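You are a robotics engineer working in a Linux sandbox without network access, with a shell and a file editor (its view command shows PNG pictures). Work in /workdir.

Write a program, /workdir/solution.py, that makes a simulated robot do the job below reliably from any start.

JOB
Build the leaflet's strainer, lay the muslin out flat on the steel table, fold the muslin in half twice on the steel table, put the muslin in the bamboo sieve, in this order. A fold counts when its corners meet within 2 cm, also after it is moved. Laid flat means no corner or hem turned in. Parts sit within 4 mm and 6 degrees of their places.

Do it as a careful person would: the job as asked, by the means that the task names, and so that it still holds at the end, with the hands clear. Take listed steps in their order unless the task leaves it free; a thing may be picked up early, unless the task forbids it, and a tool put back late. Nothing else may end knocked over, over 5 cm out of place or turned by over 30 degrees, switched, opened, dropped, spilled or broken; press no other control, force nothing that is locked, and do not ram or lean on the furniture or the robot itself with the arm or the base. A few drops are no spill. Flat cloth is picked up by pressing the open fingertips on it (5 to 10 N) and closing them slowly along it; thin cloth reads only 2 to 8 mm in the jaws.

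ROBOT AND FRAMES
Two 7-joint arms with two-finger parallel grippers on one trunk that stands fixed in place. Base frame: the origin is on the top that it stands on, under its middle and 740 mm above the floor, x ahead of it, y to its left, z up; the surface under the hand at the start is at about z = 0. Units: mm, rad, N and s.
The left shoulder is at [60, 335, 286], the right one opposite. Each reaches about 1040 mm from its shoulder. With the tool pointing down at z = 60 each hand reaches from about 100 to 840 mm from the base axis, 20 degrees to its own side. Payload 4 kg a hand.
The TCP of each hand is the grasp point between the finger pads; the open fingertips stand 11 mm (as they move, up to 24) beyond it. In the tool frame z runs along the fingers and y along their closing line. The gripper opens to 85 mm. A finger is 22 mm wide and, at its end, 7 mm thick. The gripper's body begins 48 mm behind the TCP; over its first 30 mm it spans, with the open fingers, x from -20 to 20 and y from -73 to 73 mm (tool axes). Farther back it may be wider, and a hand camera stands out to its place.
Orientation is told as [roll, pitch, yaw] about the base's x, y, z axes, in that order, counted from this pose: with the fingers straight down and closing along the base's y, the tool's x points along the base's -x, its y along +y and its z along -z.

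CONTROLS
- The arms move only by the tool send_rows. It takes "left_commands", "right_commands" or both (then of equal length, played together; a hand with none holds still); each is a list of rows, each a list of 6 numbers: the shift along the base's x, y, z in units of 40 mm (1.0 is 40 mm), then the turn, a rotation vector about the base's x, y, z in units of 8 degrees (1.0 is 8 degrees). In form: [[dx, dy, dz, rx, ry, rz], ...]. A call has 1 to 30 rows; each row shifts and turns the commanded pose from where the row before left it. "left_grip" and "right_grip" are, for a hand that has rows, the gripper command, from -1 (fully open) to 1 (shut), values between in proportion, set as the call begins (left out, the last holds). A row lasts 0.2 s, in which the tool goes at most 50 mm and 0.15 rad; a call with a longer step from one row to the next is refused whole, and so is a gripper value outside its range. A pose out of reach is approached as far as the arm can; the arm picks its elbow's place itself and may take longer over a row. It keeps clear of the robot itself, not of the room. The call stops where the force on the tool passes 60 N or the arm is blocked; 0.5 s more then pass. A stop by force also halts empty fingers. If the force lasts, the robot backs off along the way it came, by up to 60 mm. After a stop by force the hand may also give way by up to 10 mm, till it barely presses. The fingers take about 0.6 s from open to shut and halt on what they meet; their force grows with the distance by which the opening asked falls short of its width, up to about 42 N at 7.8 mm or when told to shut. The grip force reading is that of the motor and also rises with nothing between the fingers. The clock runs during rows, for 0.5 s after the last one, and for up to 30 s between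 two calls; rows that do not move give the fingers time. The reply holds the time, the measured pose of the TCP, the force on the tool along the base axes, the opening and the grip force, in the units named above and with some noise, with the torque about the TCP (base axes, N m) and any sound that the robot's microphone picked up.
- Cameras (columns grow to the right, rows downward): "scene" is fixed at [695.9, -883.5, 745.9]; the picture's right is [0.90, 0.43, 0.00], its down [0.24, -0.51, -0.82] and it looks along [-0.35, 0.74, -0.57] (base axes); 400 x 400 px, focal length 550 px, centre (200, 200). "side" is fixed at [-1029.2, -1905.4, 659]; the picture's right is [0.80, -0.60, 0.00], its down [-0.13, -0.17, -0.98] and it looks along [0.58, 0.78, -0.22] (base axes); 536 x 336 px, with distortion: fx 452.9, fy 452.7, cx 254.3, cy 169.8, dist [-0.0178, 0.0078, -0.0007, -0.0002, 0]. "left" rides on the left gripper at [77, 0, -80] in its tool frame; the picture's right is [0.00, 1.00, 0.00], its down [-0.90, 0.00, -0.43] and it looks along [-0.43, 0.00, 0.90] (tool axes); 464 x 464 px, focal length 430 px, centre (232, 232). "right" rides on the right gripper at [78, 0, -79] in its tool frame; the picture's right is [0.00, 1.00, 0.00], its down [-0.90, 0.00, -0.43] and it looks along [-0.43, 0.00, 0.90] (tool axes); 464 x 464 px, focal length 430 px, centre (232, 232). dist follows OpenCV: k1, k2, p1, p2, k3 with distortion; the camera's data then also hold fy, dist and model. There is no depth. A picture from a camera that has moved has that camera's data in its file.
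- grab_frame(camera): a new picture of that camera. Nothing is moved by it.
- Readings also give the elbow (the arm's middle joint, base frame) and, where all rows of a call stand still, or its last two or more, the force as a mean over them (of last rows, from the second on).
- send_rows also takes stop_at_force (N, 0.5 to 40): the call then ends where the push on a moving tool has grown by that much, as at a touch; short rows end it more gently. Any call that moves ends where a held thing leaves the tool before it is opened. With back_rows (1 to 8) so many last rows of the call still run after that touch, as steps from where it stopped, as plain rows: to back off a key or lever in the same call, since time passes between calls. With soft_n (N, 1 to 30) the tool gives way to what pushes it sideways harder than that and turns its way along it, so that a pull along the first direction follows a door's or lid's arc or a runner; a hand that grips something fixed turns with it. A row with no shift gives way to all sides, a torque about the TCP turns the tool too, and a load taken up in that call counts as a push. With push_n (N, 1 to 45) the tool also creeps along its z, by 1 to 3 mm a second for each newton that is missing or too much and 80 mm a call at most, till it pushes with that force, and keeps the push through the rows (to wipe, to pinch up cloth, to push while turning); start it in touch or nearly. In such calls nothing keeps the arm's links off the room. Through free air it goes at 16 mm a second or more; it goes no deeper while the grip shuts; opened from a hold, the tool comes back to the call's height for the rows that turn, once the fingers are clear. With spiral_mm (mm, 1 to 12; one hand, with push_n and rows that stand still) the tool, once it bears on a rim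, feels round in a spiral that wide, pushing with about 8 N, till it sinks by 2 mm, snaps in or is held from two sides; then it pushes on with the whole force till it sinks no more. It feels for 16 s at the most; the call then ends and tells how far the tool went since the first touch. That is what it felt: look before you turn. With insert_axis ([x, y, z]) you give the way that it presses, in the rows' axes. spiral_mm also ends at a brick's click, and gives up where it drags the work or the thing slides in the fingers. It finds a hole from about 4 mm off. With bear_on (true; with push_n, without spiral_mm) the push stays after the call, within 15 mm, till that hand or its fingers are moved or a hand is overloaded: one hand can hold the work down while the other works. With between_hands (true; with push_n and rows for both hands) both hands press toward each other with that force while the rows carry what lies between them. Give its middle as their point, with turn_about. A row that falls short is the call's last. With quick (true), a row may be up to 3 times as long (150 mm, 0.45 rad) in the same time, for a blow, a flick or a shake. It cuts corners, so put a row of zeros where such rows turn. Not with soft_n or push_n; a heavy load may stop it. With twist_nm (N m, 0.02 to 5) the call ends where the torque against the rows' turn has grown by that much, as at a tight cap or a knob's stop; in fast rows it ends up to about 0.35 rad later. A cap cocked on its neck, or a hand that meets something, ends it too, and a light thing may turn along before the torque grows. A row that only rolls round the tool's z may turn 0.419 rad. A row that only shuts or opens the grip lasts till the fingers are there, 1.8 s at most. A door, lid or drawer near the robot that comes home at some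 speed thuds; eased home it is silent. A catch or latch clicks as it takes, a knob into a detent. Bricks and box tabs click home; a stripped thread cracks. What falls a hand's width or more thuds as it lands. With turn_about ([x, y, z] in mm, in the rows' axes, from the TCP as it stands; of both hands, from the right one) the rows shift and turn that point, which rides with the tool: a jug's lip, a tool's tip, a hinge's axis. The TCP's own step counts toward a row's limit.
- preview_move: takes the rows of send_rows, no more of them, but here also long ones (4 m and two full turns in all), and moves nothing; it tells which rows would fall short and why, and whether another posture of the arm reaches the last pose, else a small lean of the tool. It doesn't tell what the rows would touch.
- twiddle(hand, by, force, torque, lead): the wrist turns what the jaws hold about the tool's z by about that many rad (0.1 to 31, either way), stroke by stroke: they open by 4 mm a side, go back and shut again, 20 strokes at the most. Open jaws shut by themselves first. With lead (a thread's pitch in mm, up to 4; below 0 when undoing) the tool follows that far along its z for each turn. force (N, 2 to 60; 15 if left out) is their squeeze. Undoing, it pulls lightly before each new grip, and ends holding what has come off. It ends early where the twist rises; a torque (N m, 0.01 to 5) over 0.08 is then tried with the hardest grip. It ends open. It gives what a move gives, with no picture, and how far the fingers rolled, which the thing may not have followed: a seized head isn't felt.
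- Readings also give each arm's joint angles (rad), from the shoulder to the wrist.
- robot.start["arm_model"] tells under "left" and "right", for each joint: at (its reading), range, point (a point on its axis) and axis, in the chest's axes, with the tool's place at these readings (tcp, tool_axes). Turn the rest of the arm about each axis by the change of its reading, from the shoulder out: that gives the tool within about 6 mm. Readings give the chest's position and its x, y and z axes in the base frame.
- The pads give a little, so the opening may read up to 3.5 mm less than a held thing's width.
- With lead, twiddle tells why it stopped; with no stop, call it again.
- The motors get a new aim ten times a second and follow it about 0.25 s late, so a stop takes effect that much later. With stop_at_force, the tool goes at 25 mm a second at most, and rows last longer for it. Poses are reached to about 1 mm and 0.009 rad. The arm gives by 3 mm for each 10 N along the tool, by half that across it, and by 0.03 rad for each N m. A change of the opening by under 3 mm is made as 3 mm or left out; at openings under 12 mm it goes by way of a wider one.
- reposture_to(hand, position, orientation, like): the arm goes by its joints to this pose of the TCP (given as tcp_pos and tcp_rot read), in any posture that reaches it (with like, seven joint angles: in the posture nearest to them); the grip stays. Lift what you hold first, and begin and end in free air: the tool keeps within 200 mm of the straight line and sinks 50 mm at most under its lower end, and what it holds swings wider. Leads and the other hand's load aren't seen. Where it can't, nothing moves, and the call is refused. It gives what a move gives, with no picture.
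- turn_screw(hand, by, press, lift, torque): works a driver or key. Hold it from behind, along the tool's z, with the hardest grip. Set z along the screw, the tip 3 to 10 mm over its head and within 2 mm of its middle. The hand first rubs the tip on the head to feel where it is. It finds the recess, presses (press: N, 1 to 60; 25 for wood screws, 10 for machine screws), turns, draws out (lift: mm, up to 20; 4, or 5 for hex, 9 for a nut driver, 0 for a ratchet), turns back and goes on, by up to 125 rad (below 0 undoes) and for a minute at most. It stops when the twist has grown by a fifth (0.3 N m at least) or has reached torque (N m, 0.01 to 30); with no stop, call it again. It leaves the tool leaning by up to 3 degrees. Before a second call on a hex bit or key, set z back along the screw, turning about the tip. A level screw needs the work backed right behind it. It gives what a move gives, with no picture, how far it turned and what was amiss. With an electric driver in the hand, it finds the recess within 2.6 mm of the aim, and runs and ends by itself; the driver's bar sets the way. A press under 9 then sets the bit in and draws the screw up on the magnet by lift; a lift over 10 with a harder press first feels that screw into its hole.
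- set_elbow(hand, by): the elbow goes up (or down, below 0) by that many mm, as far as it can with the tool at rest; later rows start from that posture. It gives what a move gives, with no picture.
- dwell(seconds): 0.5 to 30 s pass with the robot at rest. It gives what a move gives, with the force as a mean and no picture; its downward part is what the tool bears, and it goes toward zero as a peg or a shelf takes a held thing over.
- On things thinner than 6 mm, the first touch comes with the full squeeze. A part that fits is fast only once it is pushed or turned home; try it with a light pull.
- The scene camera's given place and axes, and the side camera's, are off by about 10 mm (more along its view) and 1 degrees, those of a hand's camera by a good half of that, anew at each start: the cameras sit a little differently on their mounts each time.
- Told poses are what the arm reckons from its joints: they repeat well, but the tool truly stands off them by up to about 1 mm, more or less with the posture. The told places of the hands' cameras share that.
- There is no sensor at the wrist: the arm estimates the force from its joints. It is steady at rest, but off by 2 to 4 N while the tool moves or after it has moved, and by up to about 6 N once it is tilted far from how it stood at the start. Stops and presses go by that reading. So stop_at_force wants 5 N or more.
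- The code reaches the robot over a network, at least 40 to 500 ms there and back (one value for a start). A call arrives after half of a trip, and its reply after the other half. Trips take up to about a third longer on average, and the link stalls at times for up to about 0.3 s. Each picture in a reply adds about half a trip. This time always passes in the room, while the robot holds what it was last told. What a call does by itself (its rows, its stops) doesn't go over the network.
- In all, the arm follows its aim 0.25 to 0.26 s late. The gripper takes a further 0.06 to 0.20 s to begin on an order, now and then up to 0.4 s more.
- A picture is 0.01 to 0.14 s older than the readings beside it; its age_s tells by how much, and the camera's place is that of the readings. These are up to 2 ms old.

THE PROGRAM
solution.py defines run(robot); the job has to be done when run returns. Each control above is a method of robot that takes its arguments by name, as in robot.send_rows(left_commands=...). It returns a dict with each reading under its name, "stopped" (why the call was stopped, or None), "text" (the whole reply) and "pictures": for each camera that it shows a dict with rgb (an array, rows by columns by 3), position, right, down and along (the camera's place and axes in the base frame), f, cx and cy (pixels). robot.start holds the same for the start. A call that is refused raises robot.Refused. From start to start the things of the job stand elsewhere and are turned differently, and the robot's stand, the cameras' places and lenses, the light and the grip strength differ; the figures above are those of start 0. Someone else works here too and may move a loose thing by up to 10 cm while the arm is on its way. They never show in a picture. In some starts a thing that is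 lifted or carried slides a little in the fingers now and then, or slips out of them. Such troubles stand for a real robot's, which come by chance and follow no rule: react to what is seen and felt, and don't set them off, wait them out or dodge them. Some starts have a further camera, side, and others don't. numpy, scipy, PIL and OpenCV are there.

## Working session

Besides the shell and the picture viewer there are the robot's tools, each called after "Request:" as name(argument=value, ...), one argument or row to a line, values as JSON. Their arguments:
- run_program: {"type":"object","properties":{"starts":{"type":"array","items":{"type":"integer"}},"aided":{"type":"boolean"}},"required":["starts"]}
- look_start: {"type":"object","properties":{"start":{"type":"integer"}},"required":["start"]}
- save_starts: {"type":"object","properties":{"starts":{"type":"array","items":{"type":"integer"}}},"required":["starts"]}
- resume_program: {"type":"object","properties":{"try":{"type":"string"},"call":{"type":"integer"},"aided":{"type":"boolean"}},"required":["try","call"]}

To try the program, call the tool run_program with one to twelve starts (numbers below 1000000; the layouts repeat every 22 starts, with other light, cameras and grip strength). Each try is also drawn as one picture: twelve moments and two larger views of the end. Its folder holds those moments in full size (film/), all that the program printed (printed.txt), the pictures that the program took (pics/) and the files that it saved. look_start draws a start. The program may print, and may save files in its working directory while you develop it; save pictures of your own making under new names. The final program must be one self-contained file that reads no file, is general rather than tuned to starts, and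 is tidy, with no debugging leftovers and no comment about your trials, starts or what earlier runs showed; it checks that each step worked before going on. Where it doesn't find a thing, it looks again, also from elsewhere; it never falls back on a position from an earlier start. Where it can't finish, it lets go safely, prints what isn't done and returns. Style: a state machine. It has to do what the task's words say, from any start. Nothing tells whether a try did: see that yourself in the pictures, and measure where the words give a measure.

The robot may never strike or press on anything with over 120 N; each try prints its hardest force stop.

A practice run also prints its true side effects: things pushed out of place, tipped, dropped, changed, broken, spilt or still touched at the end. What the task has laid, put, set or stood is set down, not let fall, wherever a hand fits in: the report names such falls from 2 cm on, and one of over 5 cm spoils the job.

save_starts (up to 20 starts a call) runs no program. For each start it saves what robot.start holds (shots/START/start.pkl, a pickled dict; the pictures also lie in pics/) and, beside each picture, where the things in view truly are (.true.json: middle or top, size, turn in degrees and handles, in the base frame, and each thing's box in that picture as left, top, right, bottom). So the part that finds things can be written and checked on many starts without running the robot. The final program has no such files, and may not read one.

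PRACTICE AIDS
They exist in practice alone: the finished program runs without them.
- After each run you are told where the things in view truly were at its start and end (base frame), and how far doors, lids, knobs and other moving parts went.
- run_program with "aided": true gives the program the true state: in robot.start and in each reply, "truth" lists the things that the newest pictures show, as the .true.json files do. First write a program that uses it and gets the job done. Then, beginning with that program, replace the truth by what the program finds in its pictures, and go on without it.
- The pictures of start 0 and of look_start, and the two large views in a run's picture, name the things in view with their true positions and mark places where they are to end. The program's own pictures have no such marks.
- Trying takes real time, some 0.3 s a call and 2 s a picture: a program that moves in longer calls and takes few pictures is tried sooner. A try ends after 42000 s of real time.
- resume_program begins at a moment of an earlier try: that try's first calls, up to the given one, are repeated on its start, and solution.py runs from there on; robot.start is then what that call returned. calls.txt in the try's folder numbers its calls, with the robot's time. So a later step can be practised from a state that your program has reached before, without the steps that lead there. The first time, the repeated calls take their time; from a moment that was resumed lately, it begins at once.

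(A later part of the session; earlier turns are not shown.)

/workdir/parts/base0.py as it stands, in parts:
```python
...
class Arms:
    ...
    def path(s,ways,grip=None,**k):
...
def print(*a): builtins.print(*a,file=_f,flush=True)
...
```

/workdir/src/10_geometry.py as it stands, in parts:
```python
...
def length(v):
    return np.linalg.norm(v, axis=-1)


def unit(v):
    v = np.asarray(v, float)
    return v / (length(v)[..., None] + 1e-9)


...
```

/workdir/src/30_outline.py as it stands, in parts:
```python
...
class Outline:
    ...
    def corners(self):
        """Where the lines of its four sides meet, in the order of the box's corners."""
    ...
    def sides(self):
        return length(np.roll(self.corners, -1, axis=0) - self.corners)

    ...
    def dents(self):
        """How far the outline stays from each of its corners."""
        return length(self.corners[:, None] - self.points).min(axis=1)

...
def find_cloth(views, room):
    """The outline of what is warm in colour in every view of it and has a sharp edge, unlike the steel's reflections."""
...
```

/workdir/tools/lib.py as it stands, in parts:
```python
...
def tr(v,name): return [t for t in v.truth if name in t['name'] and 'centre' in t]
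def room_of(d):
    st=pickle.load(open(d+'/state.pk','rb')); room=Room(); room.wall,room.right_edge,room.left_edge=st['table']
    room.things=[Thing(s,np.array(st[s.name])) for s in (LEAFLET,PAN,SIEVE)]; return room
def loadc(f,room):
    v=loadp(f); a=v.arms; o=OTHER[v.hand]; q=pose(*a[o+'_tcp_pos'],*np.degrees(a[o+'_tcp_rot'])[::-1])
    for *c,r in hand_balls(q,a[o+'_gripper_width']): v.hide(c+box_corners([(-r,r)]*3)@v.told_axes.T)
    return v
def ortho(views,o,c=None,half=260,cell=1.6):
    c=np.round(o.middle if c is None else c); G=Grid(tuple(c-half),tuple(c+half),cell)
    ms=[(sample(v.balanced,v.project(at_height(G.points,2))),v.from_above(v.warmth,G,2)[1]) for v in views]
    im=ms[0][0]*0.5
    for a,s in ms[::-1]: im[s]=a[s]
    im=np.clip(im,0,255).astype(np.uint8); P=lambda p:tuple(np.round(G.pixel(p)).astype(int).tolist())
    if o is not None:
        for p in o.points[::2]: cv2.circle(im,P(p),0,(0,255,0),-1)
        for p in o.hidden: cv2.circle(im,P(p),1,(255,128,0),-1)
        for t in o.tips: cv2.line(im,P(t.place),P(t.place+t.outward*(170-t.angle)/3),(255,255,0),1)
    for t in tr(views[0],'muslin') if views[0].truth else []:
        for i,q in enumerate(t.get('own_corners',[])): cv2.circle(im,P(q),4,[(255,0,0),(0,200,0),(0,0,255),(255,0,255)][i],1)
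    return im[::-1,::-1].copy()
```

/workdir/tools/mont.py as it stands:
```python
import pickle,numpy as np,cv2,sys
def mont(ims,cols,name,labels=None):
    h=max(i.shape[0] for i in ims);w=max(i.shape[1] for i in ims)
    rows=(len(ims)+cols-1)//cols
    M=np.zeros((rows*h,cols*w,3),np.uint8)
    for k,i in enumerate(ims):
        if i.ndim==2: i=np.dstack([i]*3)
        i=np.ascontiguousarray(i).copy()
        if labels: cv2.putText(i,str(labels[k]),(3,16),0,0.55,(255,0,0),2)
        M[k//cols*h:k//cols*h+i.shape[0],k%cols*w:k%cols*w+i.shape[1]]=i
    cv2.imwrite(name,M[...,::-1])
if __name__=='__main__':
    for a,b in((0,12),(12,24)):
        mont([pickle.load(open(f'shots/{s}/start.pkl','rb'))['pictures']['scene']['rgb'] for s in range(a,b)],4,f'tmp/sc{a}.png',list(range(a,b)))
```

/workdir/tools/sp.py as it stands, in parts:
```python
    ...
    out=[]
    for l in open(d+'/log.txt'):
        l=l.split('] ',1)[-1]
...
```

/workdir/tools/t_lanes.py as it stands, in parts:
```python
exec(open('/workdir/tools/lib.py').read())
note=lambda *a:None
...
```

View /workdir/tmp/v.png

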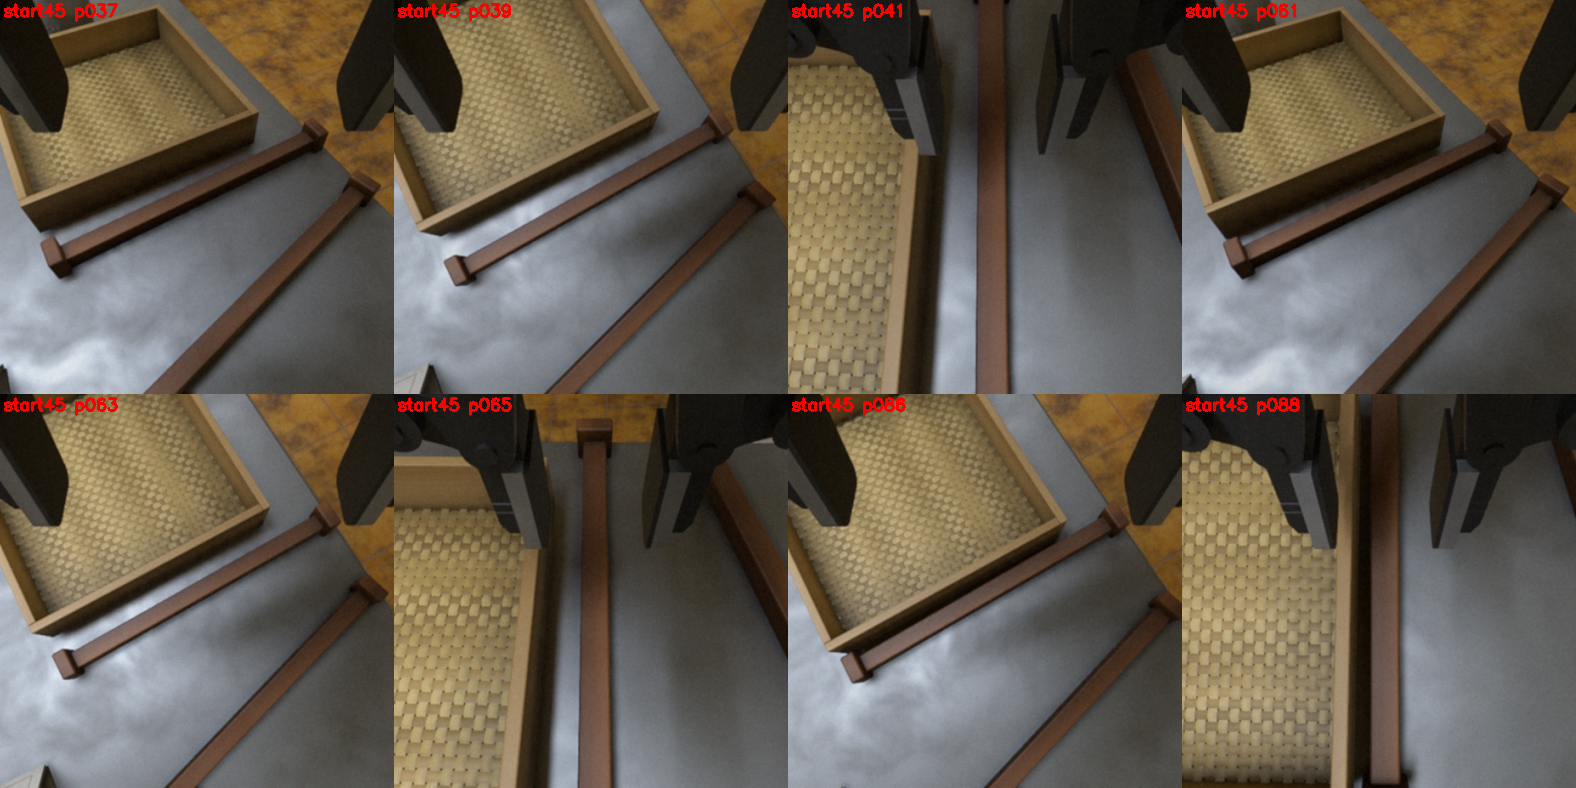

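```bash
cd /workdir; cat > tools/corners.py <<'E'
# per LOOK: crops of the four true corners. corners.py COLS dir:a:b ...
exec(open('/workdir/tools/lib.py').read())
cols=int(sys.argv[1]); ims=[]
for d in sys.argv[2:]:
    d,a,b=d.split(':'); sel=slice(int(a) if a else None,int(b) if b else None)
    room=room_of(d); L=open(d+'/log.txt').read().split('\n'); files=sorted(glob.glob(d+'/p*.pkl'))
    for l in [l for l in L if ' LOOK ' in l][sel]:
        n=int(l[1:].split()[0]); k=int(l.split('LOOK ')[1].split()[0])
        V=[loadc(f,room) for f in [f for f in files if int(f.split('/p')[-1][:-4])<=n][-k:]]
        o=find_cloth(V,room); C=np.array(tr(V[0],'muslin')[0]['own_corners']); t=[]
        for c in C:
            j=length(o.corners-c[:2]).argmin(); im=ortho(V,o,c=o.corners[j]+15*unit(o.middle-o.corners[j]),half=42,cell=0.66)
            cv2.putText(im,f'd{o.dents[j]:.0f} z{c[2]:.0f} e{length(o.corners[j]-c[:2]):.0f}',(2,122),0,0.42,(0,0,0),1); t.append(im)
        im=np.vstack([np.hstack(t[:2]),np.hstack(t[2:])]); cv2.putText(im,f"{d.split('start')[1]}:{n} v{k} {o.area/992:.0f}% {o.sides.min():.0f}",(2,12),0,0.45,(255,0,0),1)
        ims.append(np.pad(im,((0,5),(0,5),(0,0))))
mont(ims,cols,'tmp/v.png')
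E
python3 tools/corners.py 6 runs/038_start37:2:4 runs/038_start40:2:4 runs/038_start41:2:4 runs/038_start42:2:4 runs/038_start43:2:4 runs/038_start44:2:4 runs/038_start39:5:7 runs/038_start39:12:14 runs/038_start40:9:11
```

```text
(no output)
```

View /workdir/tmp/v.png

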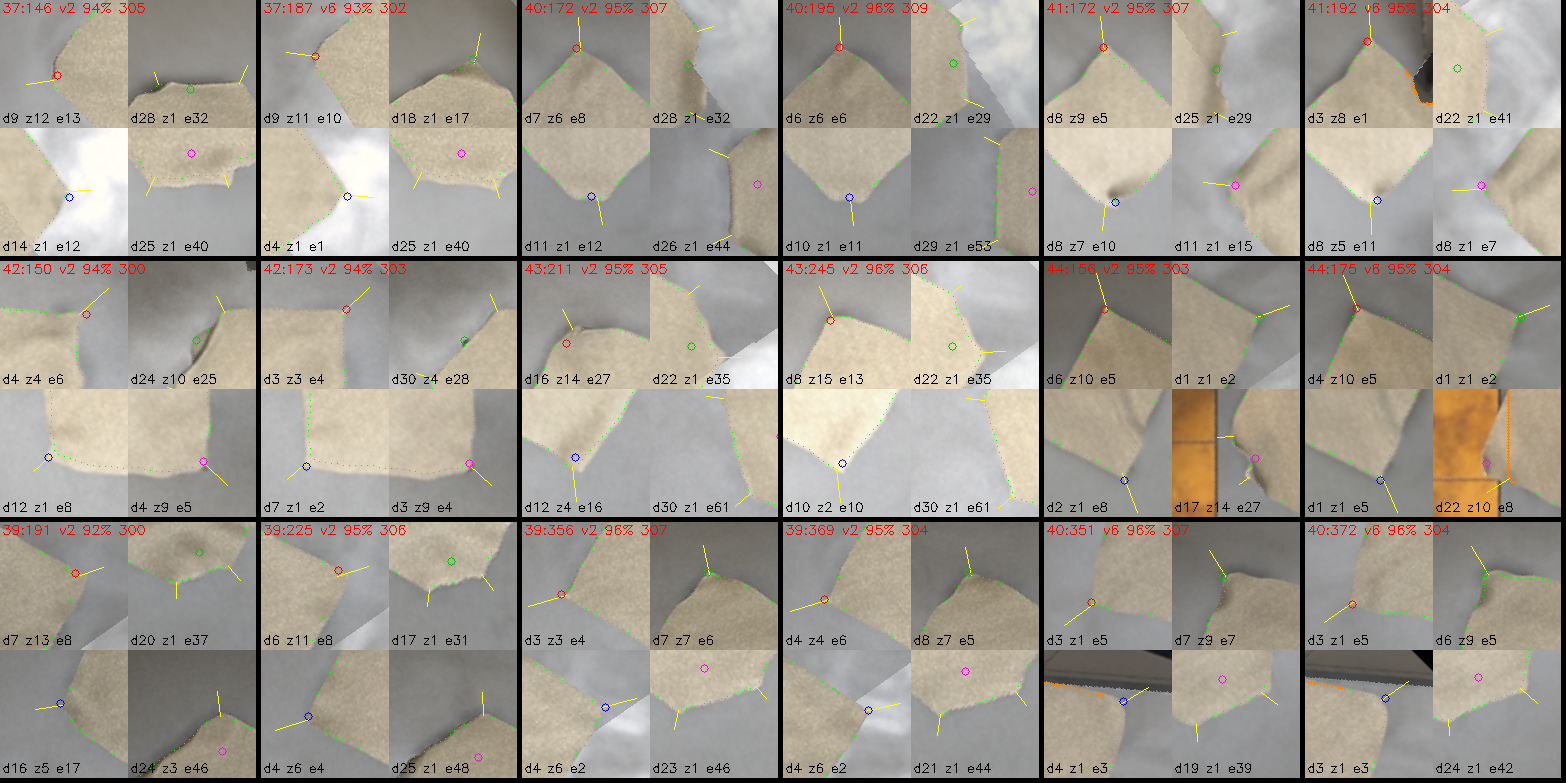

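```bash
cd /workdir; cat > tools/easy.py <<'E'
# per LOOK: state of each true corner (displacement from the fitted corner, u=under o=over) and which were held by the lay before
exec(open('/workdir/tools/lib.py').read())
import re,os
from multiprocessing import Pool
def one(d):
    if not os.path.exists(d+'/state.pk'): return ''
    room=room_of(d); L=open(d+'/log.txt').read().split('\n'); files=sorted(glob.glob(d+'/p*.pkl')); out=[]; C=None
    for l in L:
        if 'FLAT' in l: break
        if ' LOOK ' in l:
            n=int(l[1:].split()[0]); k=int(l.split('LOOK ')[1].split()[0]); a=float(l.split('LOOK ')[1].split()[1])
            V=[loadc(f,room) for f in [f for f in files if int(f.split('/p')[-1][:-4])<=n][-k:]]
            if not V[0].truth or not tr(V[0],'muslin'): continue
            C=np.array(tr(V[0],'muslin')[0]['own_corners'])
            if a<0.78: out.append(f'{a*100:.0f}'); continue
            o=find_cloth(V,room); s=''
            for i,c in enumerate(C):
                e=length(o.corners-c[:2]).min()
                s+=f"{i}{'u' if c[2]<2.5 else 'o'}{e:.0f}," if e>17 else f'{i}^,' if c[2]>8 else ''
            out.append(f'{a*100:.0f}[{s[:-1]}]')
        elif ' PAIR ' in l and not l.endswith('None'):
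            P=[np.array([float(x),float(y)]) for x,y in re.findall(r' \[ *(-?[\d.]+) +(-?[\d.]+) *\]',l)[:2]]
            out.append(('F' if 'flip True' in l else 'P')+''.join(str(length(C[:,:2]-p).argmin()) if length(C[:,:2]-p).min()<50 else 'x' for p in P))
        elif ' PASS ' in l: out.append('s')
        elif 'SETBACK' in l and out: out[-1]+='!'
    return d[-7:]+' '+' '.join(out)
print('\n'.join(Pool(2).map(one,sorted(glob.glob(f'/workdir/runs/{sys.argv[1]}_*')))))
E
python3 tools/easy.py 038; python3 tools/easy.py 034
```

```text
start35 
start36 22 P30 70 F1x 80[0^,1o33,2u53,3u38] s 95[2^,3u39] s 95[2^,3u47] F10 92[1u46,2u18,3o43] s!! 94[1^,3^] s 96[1^,3^]
start37 24 F30 72 P21 94[0^,1u32,3u40] s 93[0^,1u17,3u40] s 94[0^,3u42] s 93[0^,3u42] F10 81[0o27,1u29,3o43] s 95[1o19,3^] s 96[1^,3^]
start38 21 P30! 20 P20! 17 P02 42 Px0 52 P3x 61 P10 86[0u18,1o43,2^,3u45] s 89[3u47] s! 91[3u58] s 93[3u51] s 93[1^,3u50] F21 84[0^,1o40,2^,3o47] s 88[1o38] s 94[0^,1o35] s 96[0^,1o19] F23 86[1u32,2o25,3o21]
start39 23 F1x 43 P03! 21 P32 32 Px0 57 P32 92[0^,1u37,3o46] s 95[0^,1u31,3u48] s 95[0^,1u29,3u51] F10 83[0o19,1u23,3o44] s 93[1o18,3^] s 93[3^] F12 83[1o27,2o18,3o46] s 96[3u46] s 95[3u44] F10 84[0o38,1o26,3o43] s 96[0^,1o22,3o33]
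start40 20 F30 53 P21 95[1u32,3u44] s 96[1u29,3u53] s 93[1u29,3u53] F03 81[0o30,1o29,2^,3u26] s 92[0^,1o20,2^,3o24] s 94[2^,3o31] F01 85[0^,1o39,3u38] s 96[1^,3u39] s 96[1^,3u42] F21 82[1u33,2o31,3o42] s 86[1o31,2^,3o25] s 96[1u25,3^] s 96[1u27,3^] F23 84[1o23,2o24,3o23]
start41 26 F30 85[0o20,2o17,3o42] P21 95[0^,1u29] s 95[1u41] s 94[0^,1u46] F03 94[1o43,3o63] s 97[1o19,3o23] s 97[1^,3o22]
start42 23 P30 75 P12 94[1o25,3^] s 94[1o28,3^] s 95[1o29,3^] F30 82[0u27,1o24,3o32] s 95[0^,1u17] s 96[0^]
start43 23 F30 69 P21 95[0o27,1u35,3u61] s 96[0^,1u35,3u61] s 95[0^,1u34,3u59] F03 86[0o31,1o30,2^,3u36] s 94[1^,2^,3o27] s 94[1^,3o23]
start44 22 F30 87[0o28,3o20] s 95[0^,3o27] s 95[0^,3^] F21 85[0u19,1u30,2^] s 91[0u21,1^,2^] s 91[0u18,1^,2^] F01! 90[0o38,1u26,2^] F23!
start45 
start47 23 P12 54 F30 81[0o35,1^,3u26] s
start22 26 P3x! 24 P30 82[0u102,1o99,2u153,3u89] Pxx! 81[0o31,1o25,2u99,3o32] P1x 88[1o42,2u69] P30 94[1o32] 96[1^]
start24 22 P30 74 P01 88[1u51,3^] 88[0o57,1u54,3o36] F23 83[0o18,1o57,2^,3u25] F32 73 F23 80[0o47,1o54,2^,3o45]! 80[0o29,1o67,2^,3o21] F10 86[0^,1u37,3^] 95[2^]
start25 21 P12 62 P30 85[1u33,2u26,3u18] P12 84[2u24,3u40] F01 83[1o36,2^,3o38]! 95[0^,3^]
start26 24 P30 63 Fxx 72 F32 86[0u43,1o31,2o20,3u30] 94[1^,3o21] F12 68 Fxx 66 F30 80[1u26,2^,3o39] 85[3o37] F10 82[0o25,1u26,3o23] 95[1o30,3^] F30 81[0o25,1u26,3o33] 95[1u31]
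start27 22 P30 82[0u34,1^,2o79,3u90] F12! 84[0u40,1u45,2u65,3u81] F12 82[0^,1o27,2o37]!! 86[0o20,1^] F03 75 F12 61 F03 61 F12 63 F21 66 F12 65 F21 62 F12 53
start28 22 P30 63 F1x 75 F03! 19 P20 34 P20 38 P20 38 P20 40 P20 40 Px0 41 Px0 38 Px0 39 Px0 36
start29 27 P30 80[0o21,1u60] P12 92[1u58,3^]! 92[1u76,3^] F30 87[0^,1u72,3o39] F03 90[1u66,3o19] 92[1u71,3u26] Fx2! 92[1u72,3u27] F23 82[1u71,3u39]! 83[0u50,1^,2^] F10 86[1o35,3u41]! 95[0o22] F23 85[2o18,3u32]
start30 23 P30 75 F12 82[1o31,2u32,3u46] 96[2^,3u44] F32 87[2^,3u20]! 87[2o21] F01 77 F32 76 F23 84[0^,1^,2^,3u41] 94[0^,3u40] F10 85[0o25,1o30,3o42] 94[3o25] F12 85[1o18,2^,3u33]
start31 19 P30 79[1o35,2o41] P01 94[1o34,3o17] 77 F23 81[0^,1o24,2o19,3o48] F32 72 F01 80[0u17,1o29,2o23]!! 92[0^,1u34,2^] F03 84[0^,1o33,3u28]! 95[1^,3o34] F12 82[0u43,1o27,2^,3u51] 91[0u26,2^,3u50] F10 83[0u55,1u27,3o41]
start32 22 P30 70 P01 89[0^,1o34]! 92[1o34] F23 83[0o21,1u38,2^,3o34] F32 78[1o22,2u40,3o22]! 81[0o25,1^,2u29,3o23] F23 84[0^,1u19,2o17,3o35] 95[1u18]
start33 23 P30 57 P23 81[0o35,1o32,2^,3o67] P23 80[1o31,2o24,3o57] F23 76 F10 82[0u23,1^]! 92[0^,1o34] F23 75 F10 81[0u18,1u29,3o28]! 87[0u19,1o20,3o24] F12 79[1o32,2u22,3u25] 85[0o23,1o38,2o28,3u21] F32 80[0^,1o29,2^,3o36]
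start34 25 P30 75 F12 85[1o25,2o18] 96[]
```

```bash
cd /workdir; ls; ls src tools tmp; wc -l src/*; cat tools/mk.sh
```

```text
log.txt
parts
pics
runs
shots
solution.py
src
start0
tmp
tools
src:
10_geometry.py
20_vision.py
30_outline.py
40_motion.py
50_strainer.py
60_muslin.py
shim.py
x_build.py

tmp:
40_old.py
60_old.py
60_old2.py
60_old3.py
60_old4.py
e.py
l.txt
o1.txt
o2.txt
q.py
r.py
r_fold.py
r_full.py
s.py
sc0.png
sc12.png
st.py
t.py
v.png
v2.png

tools:
col.py
corners.py
easy.py
fake.py
fo.sh
grip.py
lg.sh
lib.py
looks.py
mk.sh
mont.py
moved.py
near.py
pk.py
q.sh
slips.py
sp.py
st.py
strokes.py
summ.py
t2.py
t3.py
t_lanes.py
t_plan.py
t_rigid.py
zoom.py
  103 src/10_geometry.py
  307 src/20_vision.py
  129 src/30_outline.py
  303 src/40_motion.py
  293 src/50_strainer.py
  392 src/60_muslin.py
   35 src/shim.py
   15 src/x_build.py
 1577 total
#!/bin/bash
cd /workdir; cat src/[1-7]*.py src/shim.py "$@" > solution.py; python3 -c "import solution"
```

```bash
cd /workdir; cat src/10_geometry.py src/20_vision.py
```

```text
"""Builds the strainer, spreads the muslin, folds it twice and lays it in the sieve.

Lengths are in mm and angles in degrees, in the base frame. A pose is an array
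[x, y, z, yaw, pitch, roll]; for a thing, x, y, z is the middle of its underside.
"""
import itertools
import re
from dataclasses import dataclass, field
from functools import cached_property
from typing import Callable

import cv2
import numpy as np
from scipy.ndimage import gaussian_filter1d
from scipy.optimize import least_squares
from scipy.signal import find_peaks
from scipy.spatial.transform import Rotation

HANDS = ("left", "right")
OTHER = {"left": "right", "right": "left"}
SIDE = {"left": 1, "right": -1}
YAW, PITCH, ROLL = 3, 4, 5


class Setback(Exception):
    """A step did not work, but may be tried again."""


# ---------------------------------------------------------------- geometry

def pose(x=0.0, y=0.0, z=0.0, yaw=0.0, pitch=0.0, roll=0.0):
    return np.array([x, y, z, yaw, pitch, roll], float)


def axes_of(p):
    """The rotation matrix of a pose."""
    (cy, cp, cr), (sy, sp, sr) = np.cos(np.radians(p[3:])), np.sin(np.radians(p[3:]))
    return np.array([[cy * cp, cy * sp * sr - sy * cr, cy * sp * cr + sy * sr],
                     [sy * cp, sy * sp * sr + cy * cr, sy * sp * cr - cy * sr],
                     [-sp, cp * sr, cp * cr]])


def to_base(p, points):
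    return np.asarray(points, float) @ axes_of(p).T + p[:3]


def to_local(p, points):
    return (np.asarray(points, float) - p[:3]) @ axes_of(p)


def pose_from(place, axes, yaw_near):
    roll, pitch, yaw = Rotation.from_matrix(axes).as_euler("xyz", degrees=True)
    return pose(*place, yaw_near + wrap(yaw - yaw_near), pitch, roll)


def placed(frame, local):
    """A pose that is given in this frame, in the base frame."""
    return pose_from(to_base(frame, local[:3]), axes_of(frame) @ axes_of(local), frame[3] + local[3])


def seen_from(frame, p):
    """A pose that is given in the base frame, in this frame."""
    return pose_from(to_local(frame, p[:3]), axes_of(frame).T @ axes_of(p), p[3] - frame[3])


def wrap(angle, period=360.0):
    return (angle + period / 2) % period - period / 2


def length(v):
    return np.linalg.norm(v, axis=-1)


def unit(v):
    v = np.asarray(v, float)
    return v / (length(v)[..., None] + 1e-9)


def heading(v):
    return np.degrees(np.arctan2(v[1], v[0]))


def direction(angle):
    return np.array([np.cos(np.radians(angle)), np.sin(np.radians(angle))])


def across(v):
    """A vector of the plane, turned a quarter to the left."""
    return np.stack([-v[..., 1], v[..., 0]], axis=-1)


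def at_height(points, z):
    points = np.asarray(points, float)[..., :2]
    return np.concatenate([points, np.broadcast_to(z, points.shape[:-1])[..., None]], axis=-1)


def box_corners(box):
    return np.array(list(itertools.product(*box)), float)


def between(a, b, count):
    """So many evenly spaced poses after a, up to b."""
    return a + np.multiply.outer(np.arange(1, count + 1) / count, b - a)


# ---------------------------------------------------------------- pictures

@dataclass(frozen=True)
class Grid:
    """A map of the table top: rows run along x, columns along y."""
    low: tuple
    high: tuple
    cell: float

    @cached_property
    def points(self):
        spans = [np.arange(a, b, self.cell) for a, b in zip(self.low, self.high)]
        return np.stack(np.meshgrid(*spans, indexing="ij"), axis=-1)

    def pixel(self, points):
        return ((np.asarray(points)[..., :2] - self.low) / self.cell)[..., ::-1]

    def place(self, pixels):
        return np.asarray(pixels)[..., ::-1] * self.cell + self.low


ROOM = Grid((-100, -620), (800, 700), 3.0)


def sample(image, pixels):
    """The image's values at an array (n, m, 2) of pixels, and 0 outside it."""
    pixels = np.clip(pixels, -1e4, 1e4).astype(np.float32)
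    return cv2.remap(image.astype(np.float32), pixels[..., 0], pixels[..., 1], cv2.INTER_LINEAR)


class View:
    """A hand camera's picture, with that camera's mounting error and, once known, its colour cast."""

    def __init__(self, picture, hand, mount, cast=None):
        self.hand, self.mount, self.known_cast = hand, mount, cast
        self.rgb = np.asarray(picture["rgb"], np.float32)
        self.told_place = np.array(picture["position"], float)
        self.told_axes = np.array([picture["right"], picture["down"], picture["along"]], float).T
        self.focal, self.centre = picture["f"], np.array([picture["cx"], picture["cy"]]) - 0.5
        self.clear = np.zeros(self.rgb.shape[:2], np.uint8)
        self.clear[2:-2, 2:-2] = 1

    def camera(self, mount=None):
        mount = self.mount if mount is None else mount
        return self.told_place + self.told_axes @ mount[:3], self.told_axes @ axes_of(mount)

    def project(self, points, mount=None):
        place, axes = self.camera(mount)
        local = (np.asarray(points) - place) @ axes
        return self.centre + self.focal * local[..., :2] / np.maximum(local[..., 2:], 1.0)

    def rays(self, pixels):
        return unit(at_height((np.asarray(pixels) - self.centre) / self.focal, 1.0) @ self.camera()[1].T)

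    def hide(self, points):
        """Leaves out what a solid with these corners covers."""
        place, axes = self.camera()
        ahead = points[(points - place) @ axes[:, 2] > 15]
        if len(ahead) > 2:
            cv2.fillConvexPoly(self.clear, cv2.convexHull(self.project(ahead).astype(np.int32)), 0)

    def from_above(self, image, grid, z):
        """The image laid on the plane at height z, and where on it the camera has a clear view."""
        pixels = self.project(at_height(grid.points, z))
        seen = sample(self.clear, pixels) > 0.99
        return sample(image, pixels) * seen, seen

    @cached_property
    def cast(self):
        """The steel's colour in this picture."""
        logs = np.log(cv2.GaussianBlur(self.rgb, (0, 0), 1.0) + 1)
        red, yellow = logs[..., 0] - logs[..., 1], logs[..., 1] - logs[..., 2]
        grey = (self.clear > 0) & (logs[..., 1] > 4) & (self.rgb.max(axis=2) < 245)
        counts, reds, yellows = np.histogram2d(red[grey], yellow[grey], 50, [(-0.2, 0.14), (-0.26, 0.14)])
        i, j = np.unravel_index(cv2.GaussianBlur(counts, (0, 0), 2).argmax(), counts.shape)
        return np.exp([reds[i:i + 2].mean(), 0, -yellows[j:j + 2].mean()])

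    @cached_property
    def balanced(self):
        """The picture, coloured so that the steel is grey."""
        return self.rgb / np.float32(self.cast if self.known_cast is None else self.known_cast)

    @cached_property
    def tint(self):
        """How much redder and how much yellower each pixel is than the steel."""
        r, g, b = cv2.split(np.log(cv2.GaussianBlur(self.balanced, (0, 0), 0.8) + 8))
        return r - g, g - b

    @cached_property
    def warmth(self):
        """Red against blue, little changed by shade."""
        r, _, b = cv2.split(cv2.GaussianBlur(self.balanced, (0, 0), 0.6))
        return (r - b) / (r + b + 250)


def finger_boxes(opening):
    """The room that the two fingers take, in the hand's frame."""
    return [((-15, 15), ((opening / 2 - 3) * side, (opening / 2 + thickness) * side), (opening / 7 + low, 45))
            for side in (-1, 1) for thickness, low in ((20, -27), (45, 0))]


# ---------------------------------------------------------------- rigid parts

@dataclass(frozen=True)
class Shape:
    name: str
    boxes: tuple               # each as its spans along x, y and z
    period: float              # the turn after which it looks the same
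    warm: int = 1              # 1 where it is redder than the steel, -1 where it is bluer
    coloured: Callable = None  # tells from a pixel's tint whether it may be of this part
    bevel: float = 0.0

    @cached_property
    def size(self):
        return np.ptp(np.vstack([box_corners(box) for box in self.boxes]), axis=0)


def batten(bar_y, bar_z, half_width, height):
    """A bar with a block at each end."""
    blocks = [(x, (-half_width, half_width), (0.5, height)) for x in ((121, 133.5), (-133.5, -121))]
    return Shape("batten", (((-121, 121), bar_y, bar_z), *blocks), 180, 1,
                 lambda red, yellow: (red > 0.2) & (yellow < red + 0.06), 1.6)


PAN = Shape("pan", (((-120, 120), (-95, 95), (0, 75)),), 180, -1,
            lambda red, yellow: red + yellow < -0.35)
SIEVE = Shape("sieve", (((-108, 108), (-108, 108), (0, 42)),), 90, 1,
              lambda red, yellow: (red > 0.08) & (red < 0.4) & (yellow > 0.27) & (yellow > red))
BATTEN = batten((-7.5, 7.5), (0.5, 17), 11.5, 25)
BATTEN_ON_ITS_SIDE = batten((-12.5, 4.5), (4, 19), 12.5, 23)  # with its underside towards -y
BATTEN_OVERTURNED = batten((-7.5, 7.5), (8, 25), 11.5, 25)
LEAFLET = Shape("leaflet", (((0, 8), (-210, 210), (0, 297)), ((0, 165), (-160, 160), (90, 200))), 360)
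LEAFLET_LEAN = 26

ON_A_TOP = pose(300, 300, 0.01, 60, 0.01, 0.01)     # how far a fit may change each part of a pose
ANYHOW = pose(30, 30, 10, 15, 5, 0.01)
MOUNT_PLAY = pose(6, 6, 8, 0.7, 0.7, 0.7)


@dataclass(eq=False)
class Thing:
    shape: Shape
    pose: np.ndarray
    play: np.ndarray = field(default_factory=ON_A_TOP.copy)
    seen: float = 0.0   # how much of its outline was in view: 1 is once round
    match: float = 0.0  # the share of that which lay on an edge in the picture

    @property
    def found(self):
        return self.seen > 0.45 and self.match > 0.6

    def solids(self, margin=0.0):
        return [to_base(self.pose, box_corners(np.array(box) + [-margin, margin])) for box in self.shape.boxes]


def outline_points(thing, view):
    """Points of the thing's silhouette in its own frame, and their outward normals in the picture."""
    cuts = np.multiply.outer(1 - np.eye(3), [1, -1]) * thing.shape.bevel
    corners = [np.unique(np.vstack([box_corners(box + cut) for cut in cuts]), axis=0) for box in thing.shape.boxes]
    pixels = [view.project(to_base(thing.pose, c)).astype(np.float32) for c in corners]
    hulls = [cv2.convexHull(p, returnPoints=False)[:, 0] for p in pixels]
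    points, normals = [], []
    for k, hull in enumerate(hulls):
        others = [pixels[j][hulls[j]] for j in range(len(hulls)) if j != k]
        for a, b in zip(hull, np.roll(hull, -1)):
            edge = corners[k][b] - corners[k][a]
            count = int(min(length(edge) / 3, length(pixels[k][b] - pixels[k][a]) / 2.5))
            along = corners[k][a] + np.outer((np.arange(count) + 1) / (count + 1), edge)
            normal = -across(unit(pixels[k][b] - pixels[k][a]))
            for point, pixel in zip(along, view.project(to_base(thing.pose, along))):
                if all(cv2.pointPolygonTest(other, tuple(pixel), True) < -2 for other in others):
                    points.append(point)
                    normals.append(normal)
    return np.reshape(points, (-1, 3)), np.reshape(normals, (-1, 2))


def find_edges(thing, view, reach):
    """Pairs the silhouette's points with the colour edges found within `reach` pixels of them."""
    points, normals = outline_points(thing, view)
    if not len(points):
        return points, normals, normals, 0.0, 0.0
    steps = np.arange(-reach - 1, reach + 1.01, 0.25)
    places = to_base(thing.pose, points)
    pixels = view.project(places)
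    strides = normals * np.maximum(1, 330 / length(places - view.told_place))[:, None]
    lines = pixels[:, None] + steps[:, None] * strides[:, None]
    visible = sample(view.clear, lines).min(axis=1) > 0.99
    profile = sample(view.warmth, lines) * thing.shape.warm
    drop = profile[:, :-8] - profile[:, 8:]
    peak = (drop * (1 - 0.4 * np.abs(steps[4:-4]) / reach)).argmax(axis=1)
    height = drop[np.arange(len(drop)), peak]
    near = np.abs(np.arange(drop.shape[1]) - peak[:, None]) <= 8
    weights = np.maximum(drop - 0.5 * height[:, None], 0) * near + 1e-12
    offsets = weights @ steps[4:-4] / weights.sum(axis=1)
    good = visible & (height > 0.014)
    found = pixels + offsets[:, None] * strides
    return points[good], normals[good], found[good], visible.mean(), (good & (np.abs(offsets) < 1.6)).mean()


def fit(things, views, reaches=(14, 7, 4, 3), calibrate=False):
    """Moves the things, and with `calibrate` the cameras' mounts too, till the outlines fit the pictures."""
    mounts = {view.hand: view.mount for view in views} if calibrate else {}
    unknowns = [thing.pose for thing in things] + list(mounts.values())
    first = np.array([thing.pose for thing in things] + [pose() for _ in mounts])
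    play = np.array([thing.play for thing in things] + [MOUNT_PLAY for _ in mounts])

    def misfit(change, edges, reach):
        values = first + change.reshape(-1, 6) * play
        mount_of = dict(zip(mounts, values[len(things):]))
        errors = np.concatenate([
            ((view.project(to_base(values[k], points), mount_of.get(view.hand)) - found) * normals).sum(axis=1)
            for k, view, (points, normals, found, _, _) in edges])
        return np.concatenate([errors / (1 + (4 * errors / reach) ** 2) ** 0.35, 2 * change])

    for reach in reaches:
        edges = [(k, view, find_edges(thing, view, reach)) for k, thing in enumerate(things) for view in views]
        change = least_squares(misfit, ((unknowns - first) / play).ravel(), args=(edges, reach),
                               x_scale="jac", max_nfev=12).x
        for unknown, value in zip(unknowns, first + change.reshape(-1, 6) * play):
            unknown[:] = value
    for thing in things:
        seen, hit = np.sum([find_edges(thing, view, 3)[3:] for view in views], axis=0)
        thing.seen, thing.match = seen, hit / (seen + 1e-9)


def candidates(shape, views, z=0.0, count=3):
    """The likeliest places, by colour and size, of a part that stands at height z."""
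    votes, seen = np.zeros((2,) + ROOM.points.shape[:2], np.float32)
    for view in views:
        colour, clear = view.from_above(shape.coloured(*view.tint), ROOM, z + shape.boxes[0][2][1])
        votes += (2 * colour - 1) * clear
        seen += clear
    votes /= np.maximum(seen, 1)
    half = np.array([shape.size[0], np.ptp(shape.boxes[0][1])]) / 2
    offsets = Grid((-180, -180), (181, 181), ROOM.cell).points
    yaws, scores = np.arange(0, shape.period, 3.0), []
    for yaw in yaws:
        beyond = (np.abs(offsets @ axes_of(pose(yaw=yaw))[:2, :2]) - half).max(axis=-1)
        inside, rim = (beyond < 0) & (beyond > -30), (beyond > 5) & (beyond < 20)
        scores.append(cv2.filter2D(votes, -1, (inside / inside.sum() - rim / rim.sum()) / 2,
                                   borderType=cv2.BORDER_CONSTANT))
    best, turn, things = np.max(scores, axis=0), np.argmax(scores, axis=0), []
    while len(things) < count and best.max() > 0.35:
        cell = np.unravel_index(best.argmax(), best.shape)
        things.append(Thing(shape, pose(*ROOM.points[cell], z, yaws[turn[cell]])))
        local = to_local(things[-1].pose, at_height(ROOM.points, z))[..., :2]
        best[(np.abs(local) < half * [1.5, 1] + 14).all(axis=-1)] = 0
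    return things


def find(shape, views, z=0.0, play=ON_A_TOP):
    """All parts of this shape that the views show standing at height z."""
    things = []
    for thing in candidates(shape, views, z):
        thing.play = play
        fit([thing], views)
        if thing.found and all(length((thing.pose - other.pose)[:2]) > 15 for other in things):
            things.append(thing)
    return things


# ---------------------------------------------------------------- the room

def pale(red, yellow):
    return (np.abs(red) < 0.12) & (np.abs(yellow) < 0.22)


# Rows across the leaflet's lower drawings: how far up its face, from where to where, and the colour.
LEAFLET_PRINT = (
    (10, -200, 200, pale), (22, -148, -52, SIEVE.coloured), (25, 110, 200, pale), (44, 85, 148, PAN.coloured),
    (70, -205, -162, pale), (70, -148, -52, SIEVE.coloured), (70, -40, 30, pale), (70, 70, 135, SIEVE.coloured),
    (90, 42, 162, SIEVE.coloured), (90, 170, 205, pale), (114, -148, -52, SIEVE.coloured),
    (114, 65, 130, SIEVE.coloured), (134, 10, 200, pale))


def mapped(views, coloured, z=0.0):
    """For each place at height z, the share of the views of it that show this colour."""
    maps = [view.from_above(coloured(*view.tint), ROOM, z) for view in views]
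    return sum(colour for colour, _ in maps) / np.maximum(sum(np.float32(seen) for _, seen in maps), 1)


def find_leaflet(views):
    """The leaflet, by its drawings."""
    maps = [mapped(views, coloured, up * np.cos(np.radians(LEAFLET_LEAN))) for up, _, _, coloured in LEAFLET_PRINT]
    offsets = Grid((-240, -240), (241, 241), ROOM.cell)
    best, leaflet = 0.7 * len(maps), None
    for yaw in np.arange(-30, 30.1, 1.5):
        face, score = pose(yaw=yaw, pitch=LEAFLET_LEAN), 0.0
        for colour, (up, start, end, _) in zip(maps, LEAFLET_PRINT):
            a, b = np.round(offsets.pixel(to_base(face, [[0, start, up], [0, end, up]]))).astype(int)
            row = cv2.line(np.zeros(offsets.points.shape[:2], np.float32), a, b, 1.0)
            score = score + cv2.filter2D(colour, -1, row / row.sum(), borderType=cv2.BORDER_CONSTANT)
        score = cv2.GaussianBlur(score, (0, 0), 1)
        if score.max() > best:
            face[:2] = ROOM.points[np.unravel_index(score.argmax(), score.shape)]
            best, leaflet = score.max(), Thing(LEAFLET, face)
    return leaflet


def find_table(views):
    """The steel top's far edge (x), and its right and its left edge (y)."""
    steel = mapped(views, lambda red, yellow: (np.abs(red) < 0.07) & (np.abs(yellow) < 0.24)) > 0.4
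    steel = cv2.morphologyEx(steel.astype(np.uint8), cv2.MORPH_OPEN, np.ones((6, 6), np.uint8))
    xs, ys = ROOM.points[steel.sum(axis=1) > 25, 0, 0], ROOM.points[0, steel.sum(axis=0) > 25, 1]
    return (xs.max(), ys.min(), ys.max()) if len(xs) and len(ys) else None
```

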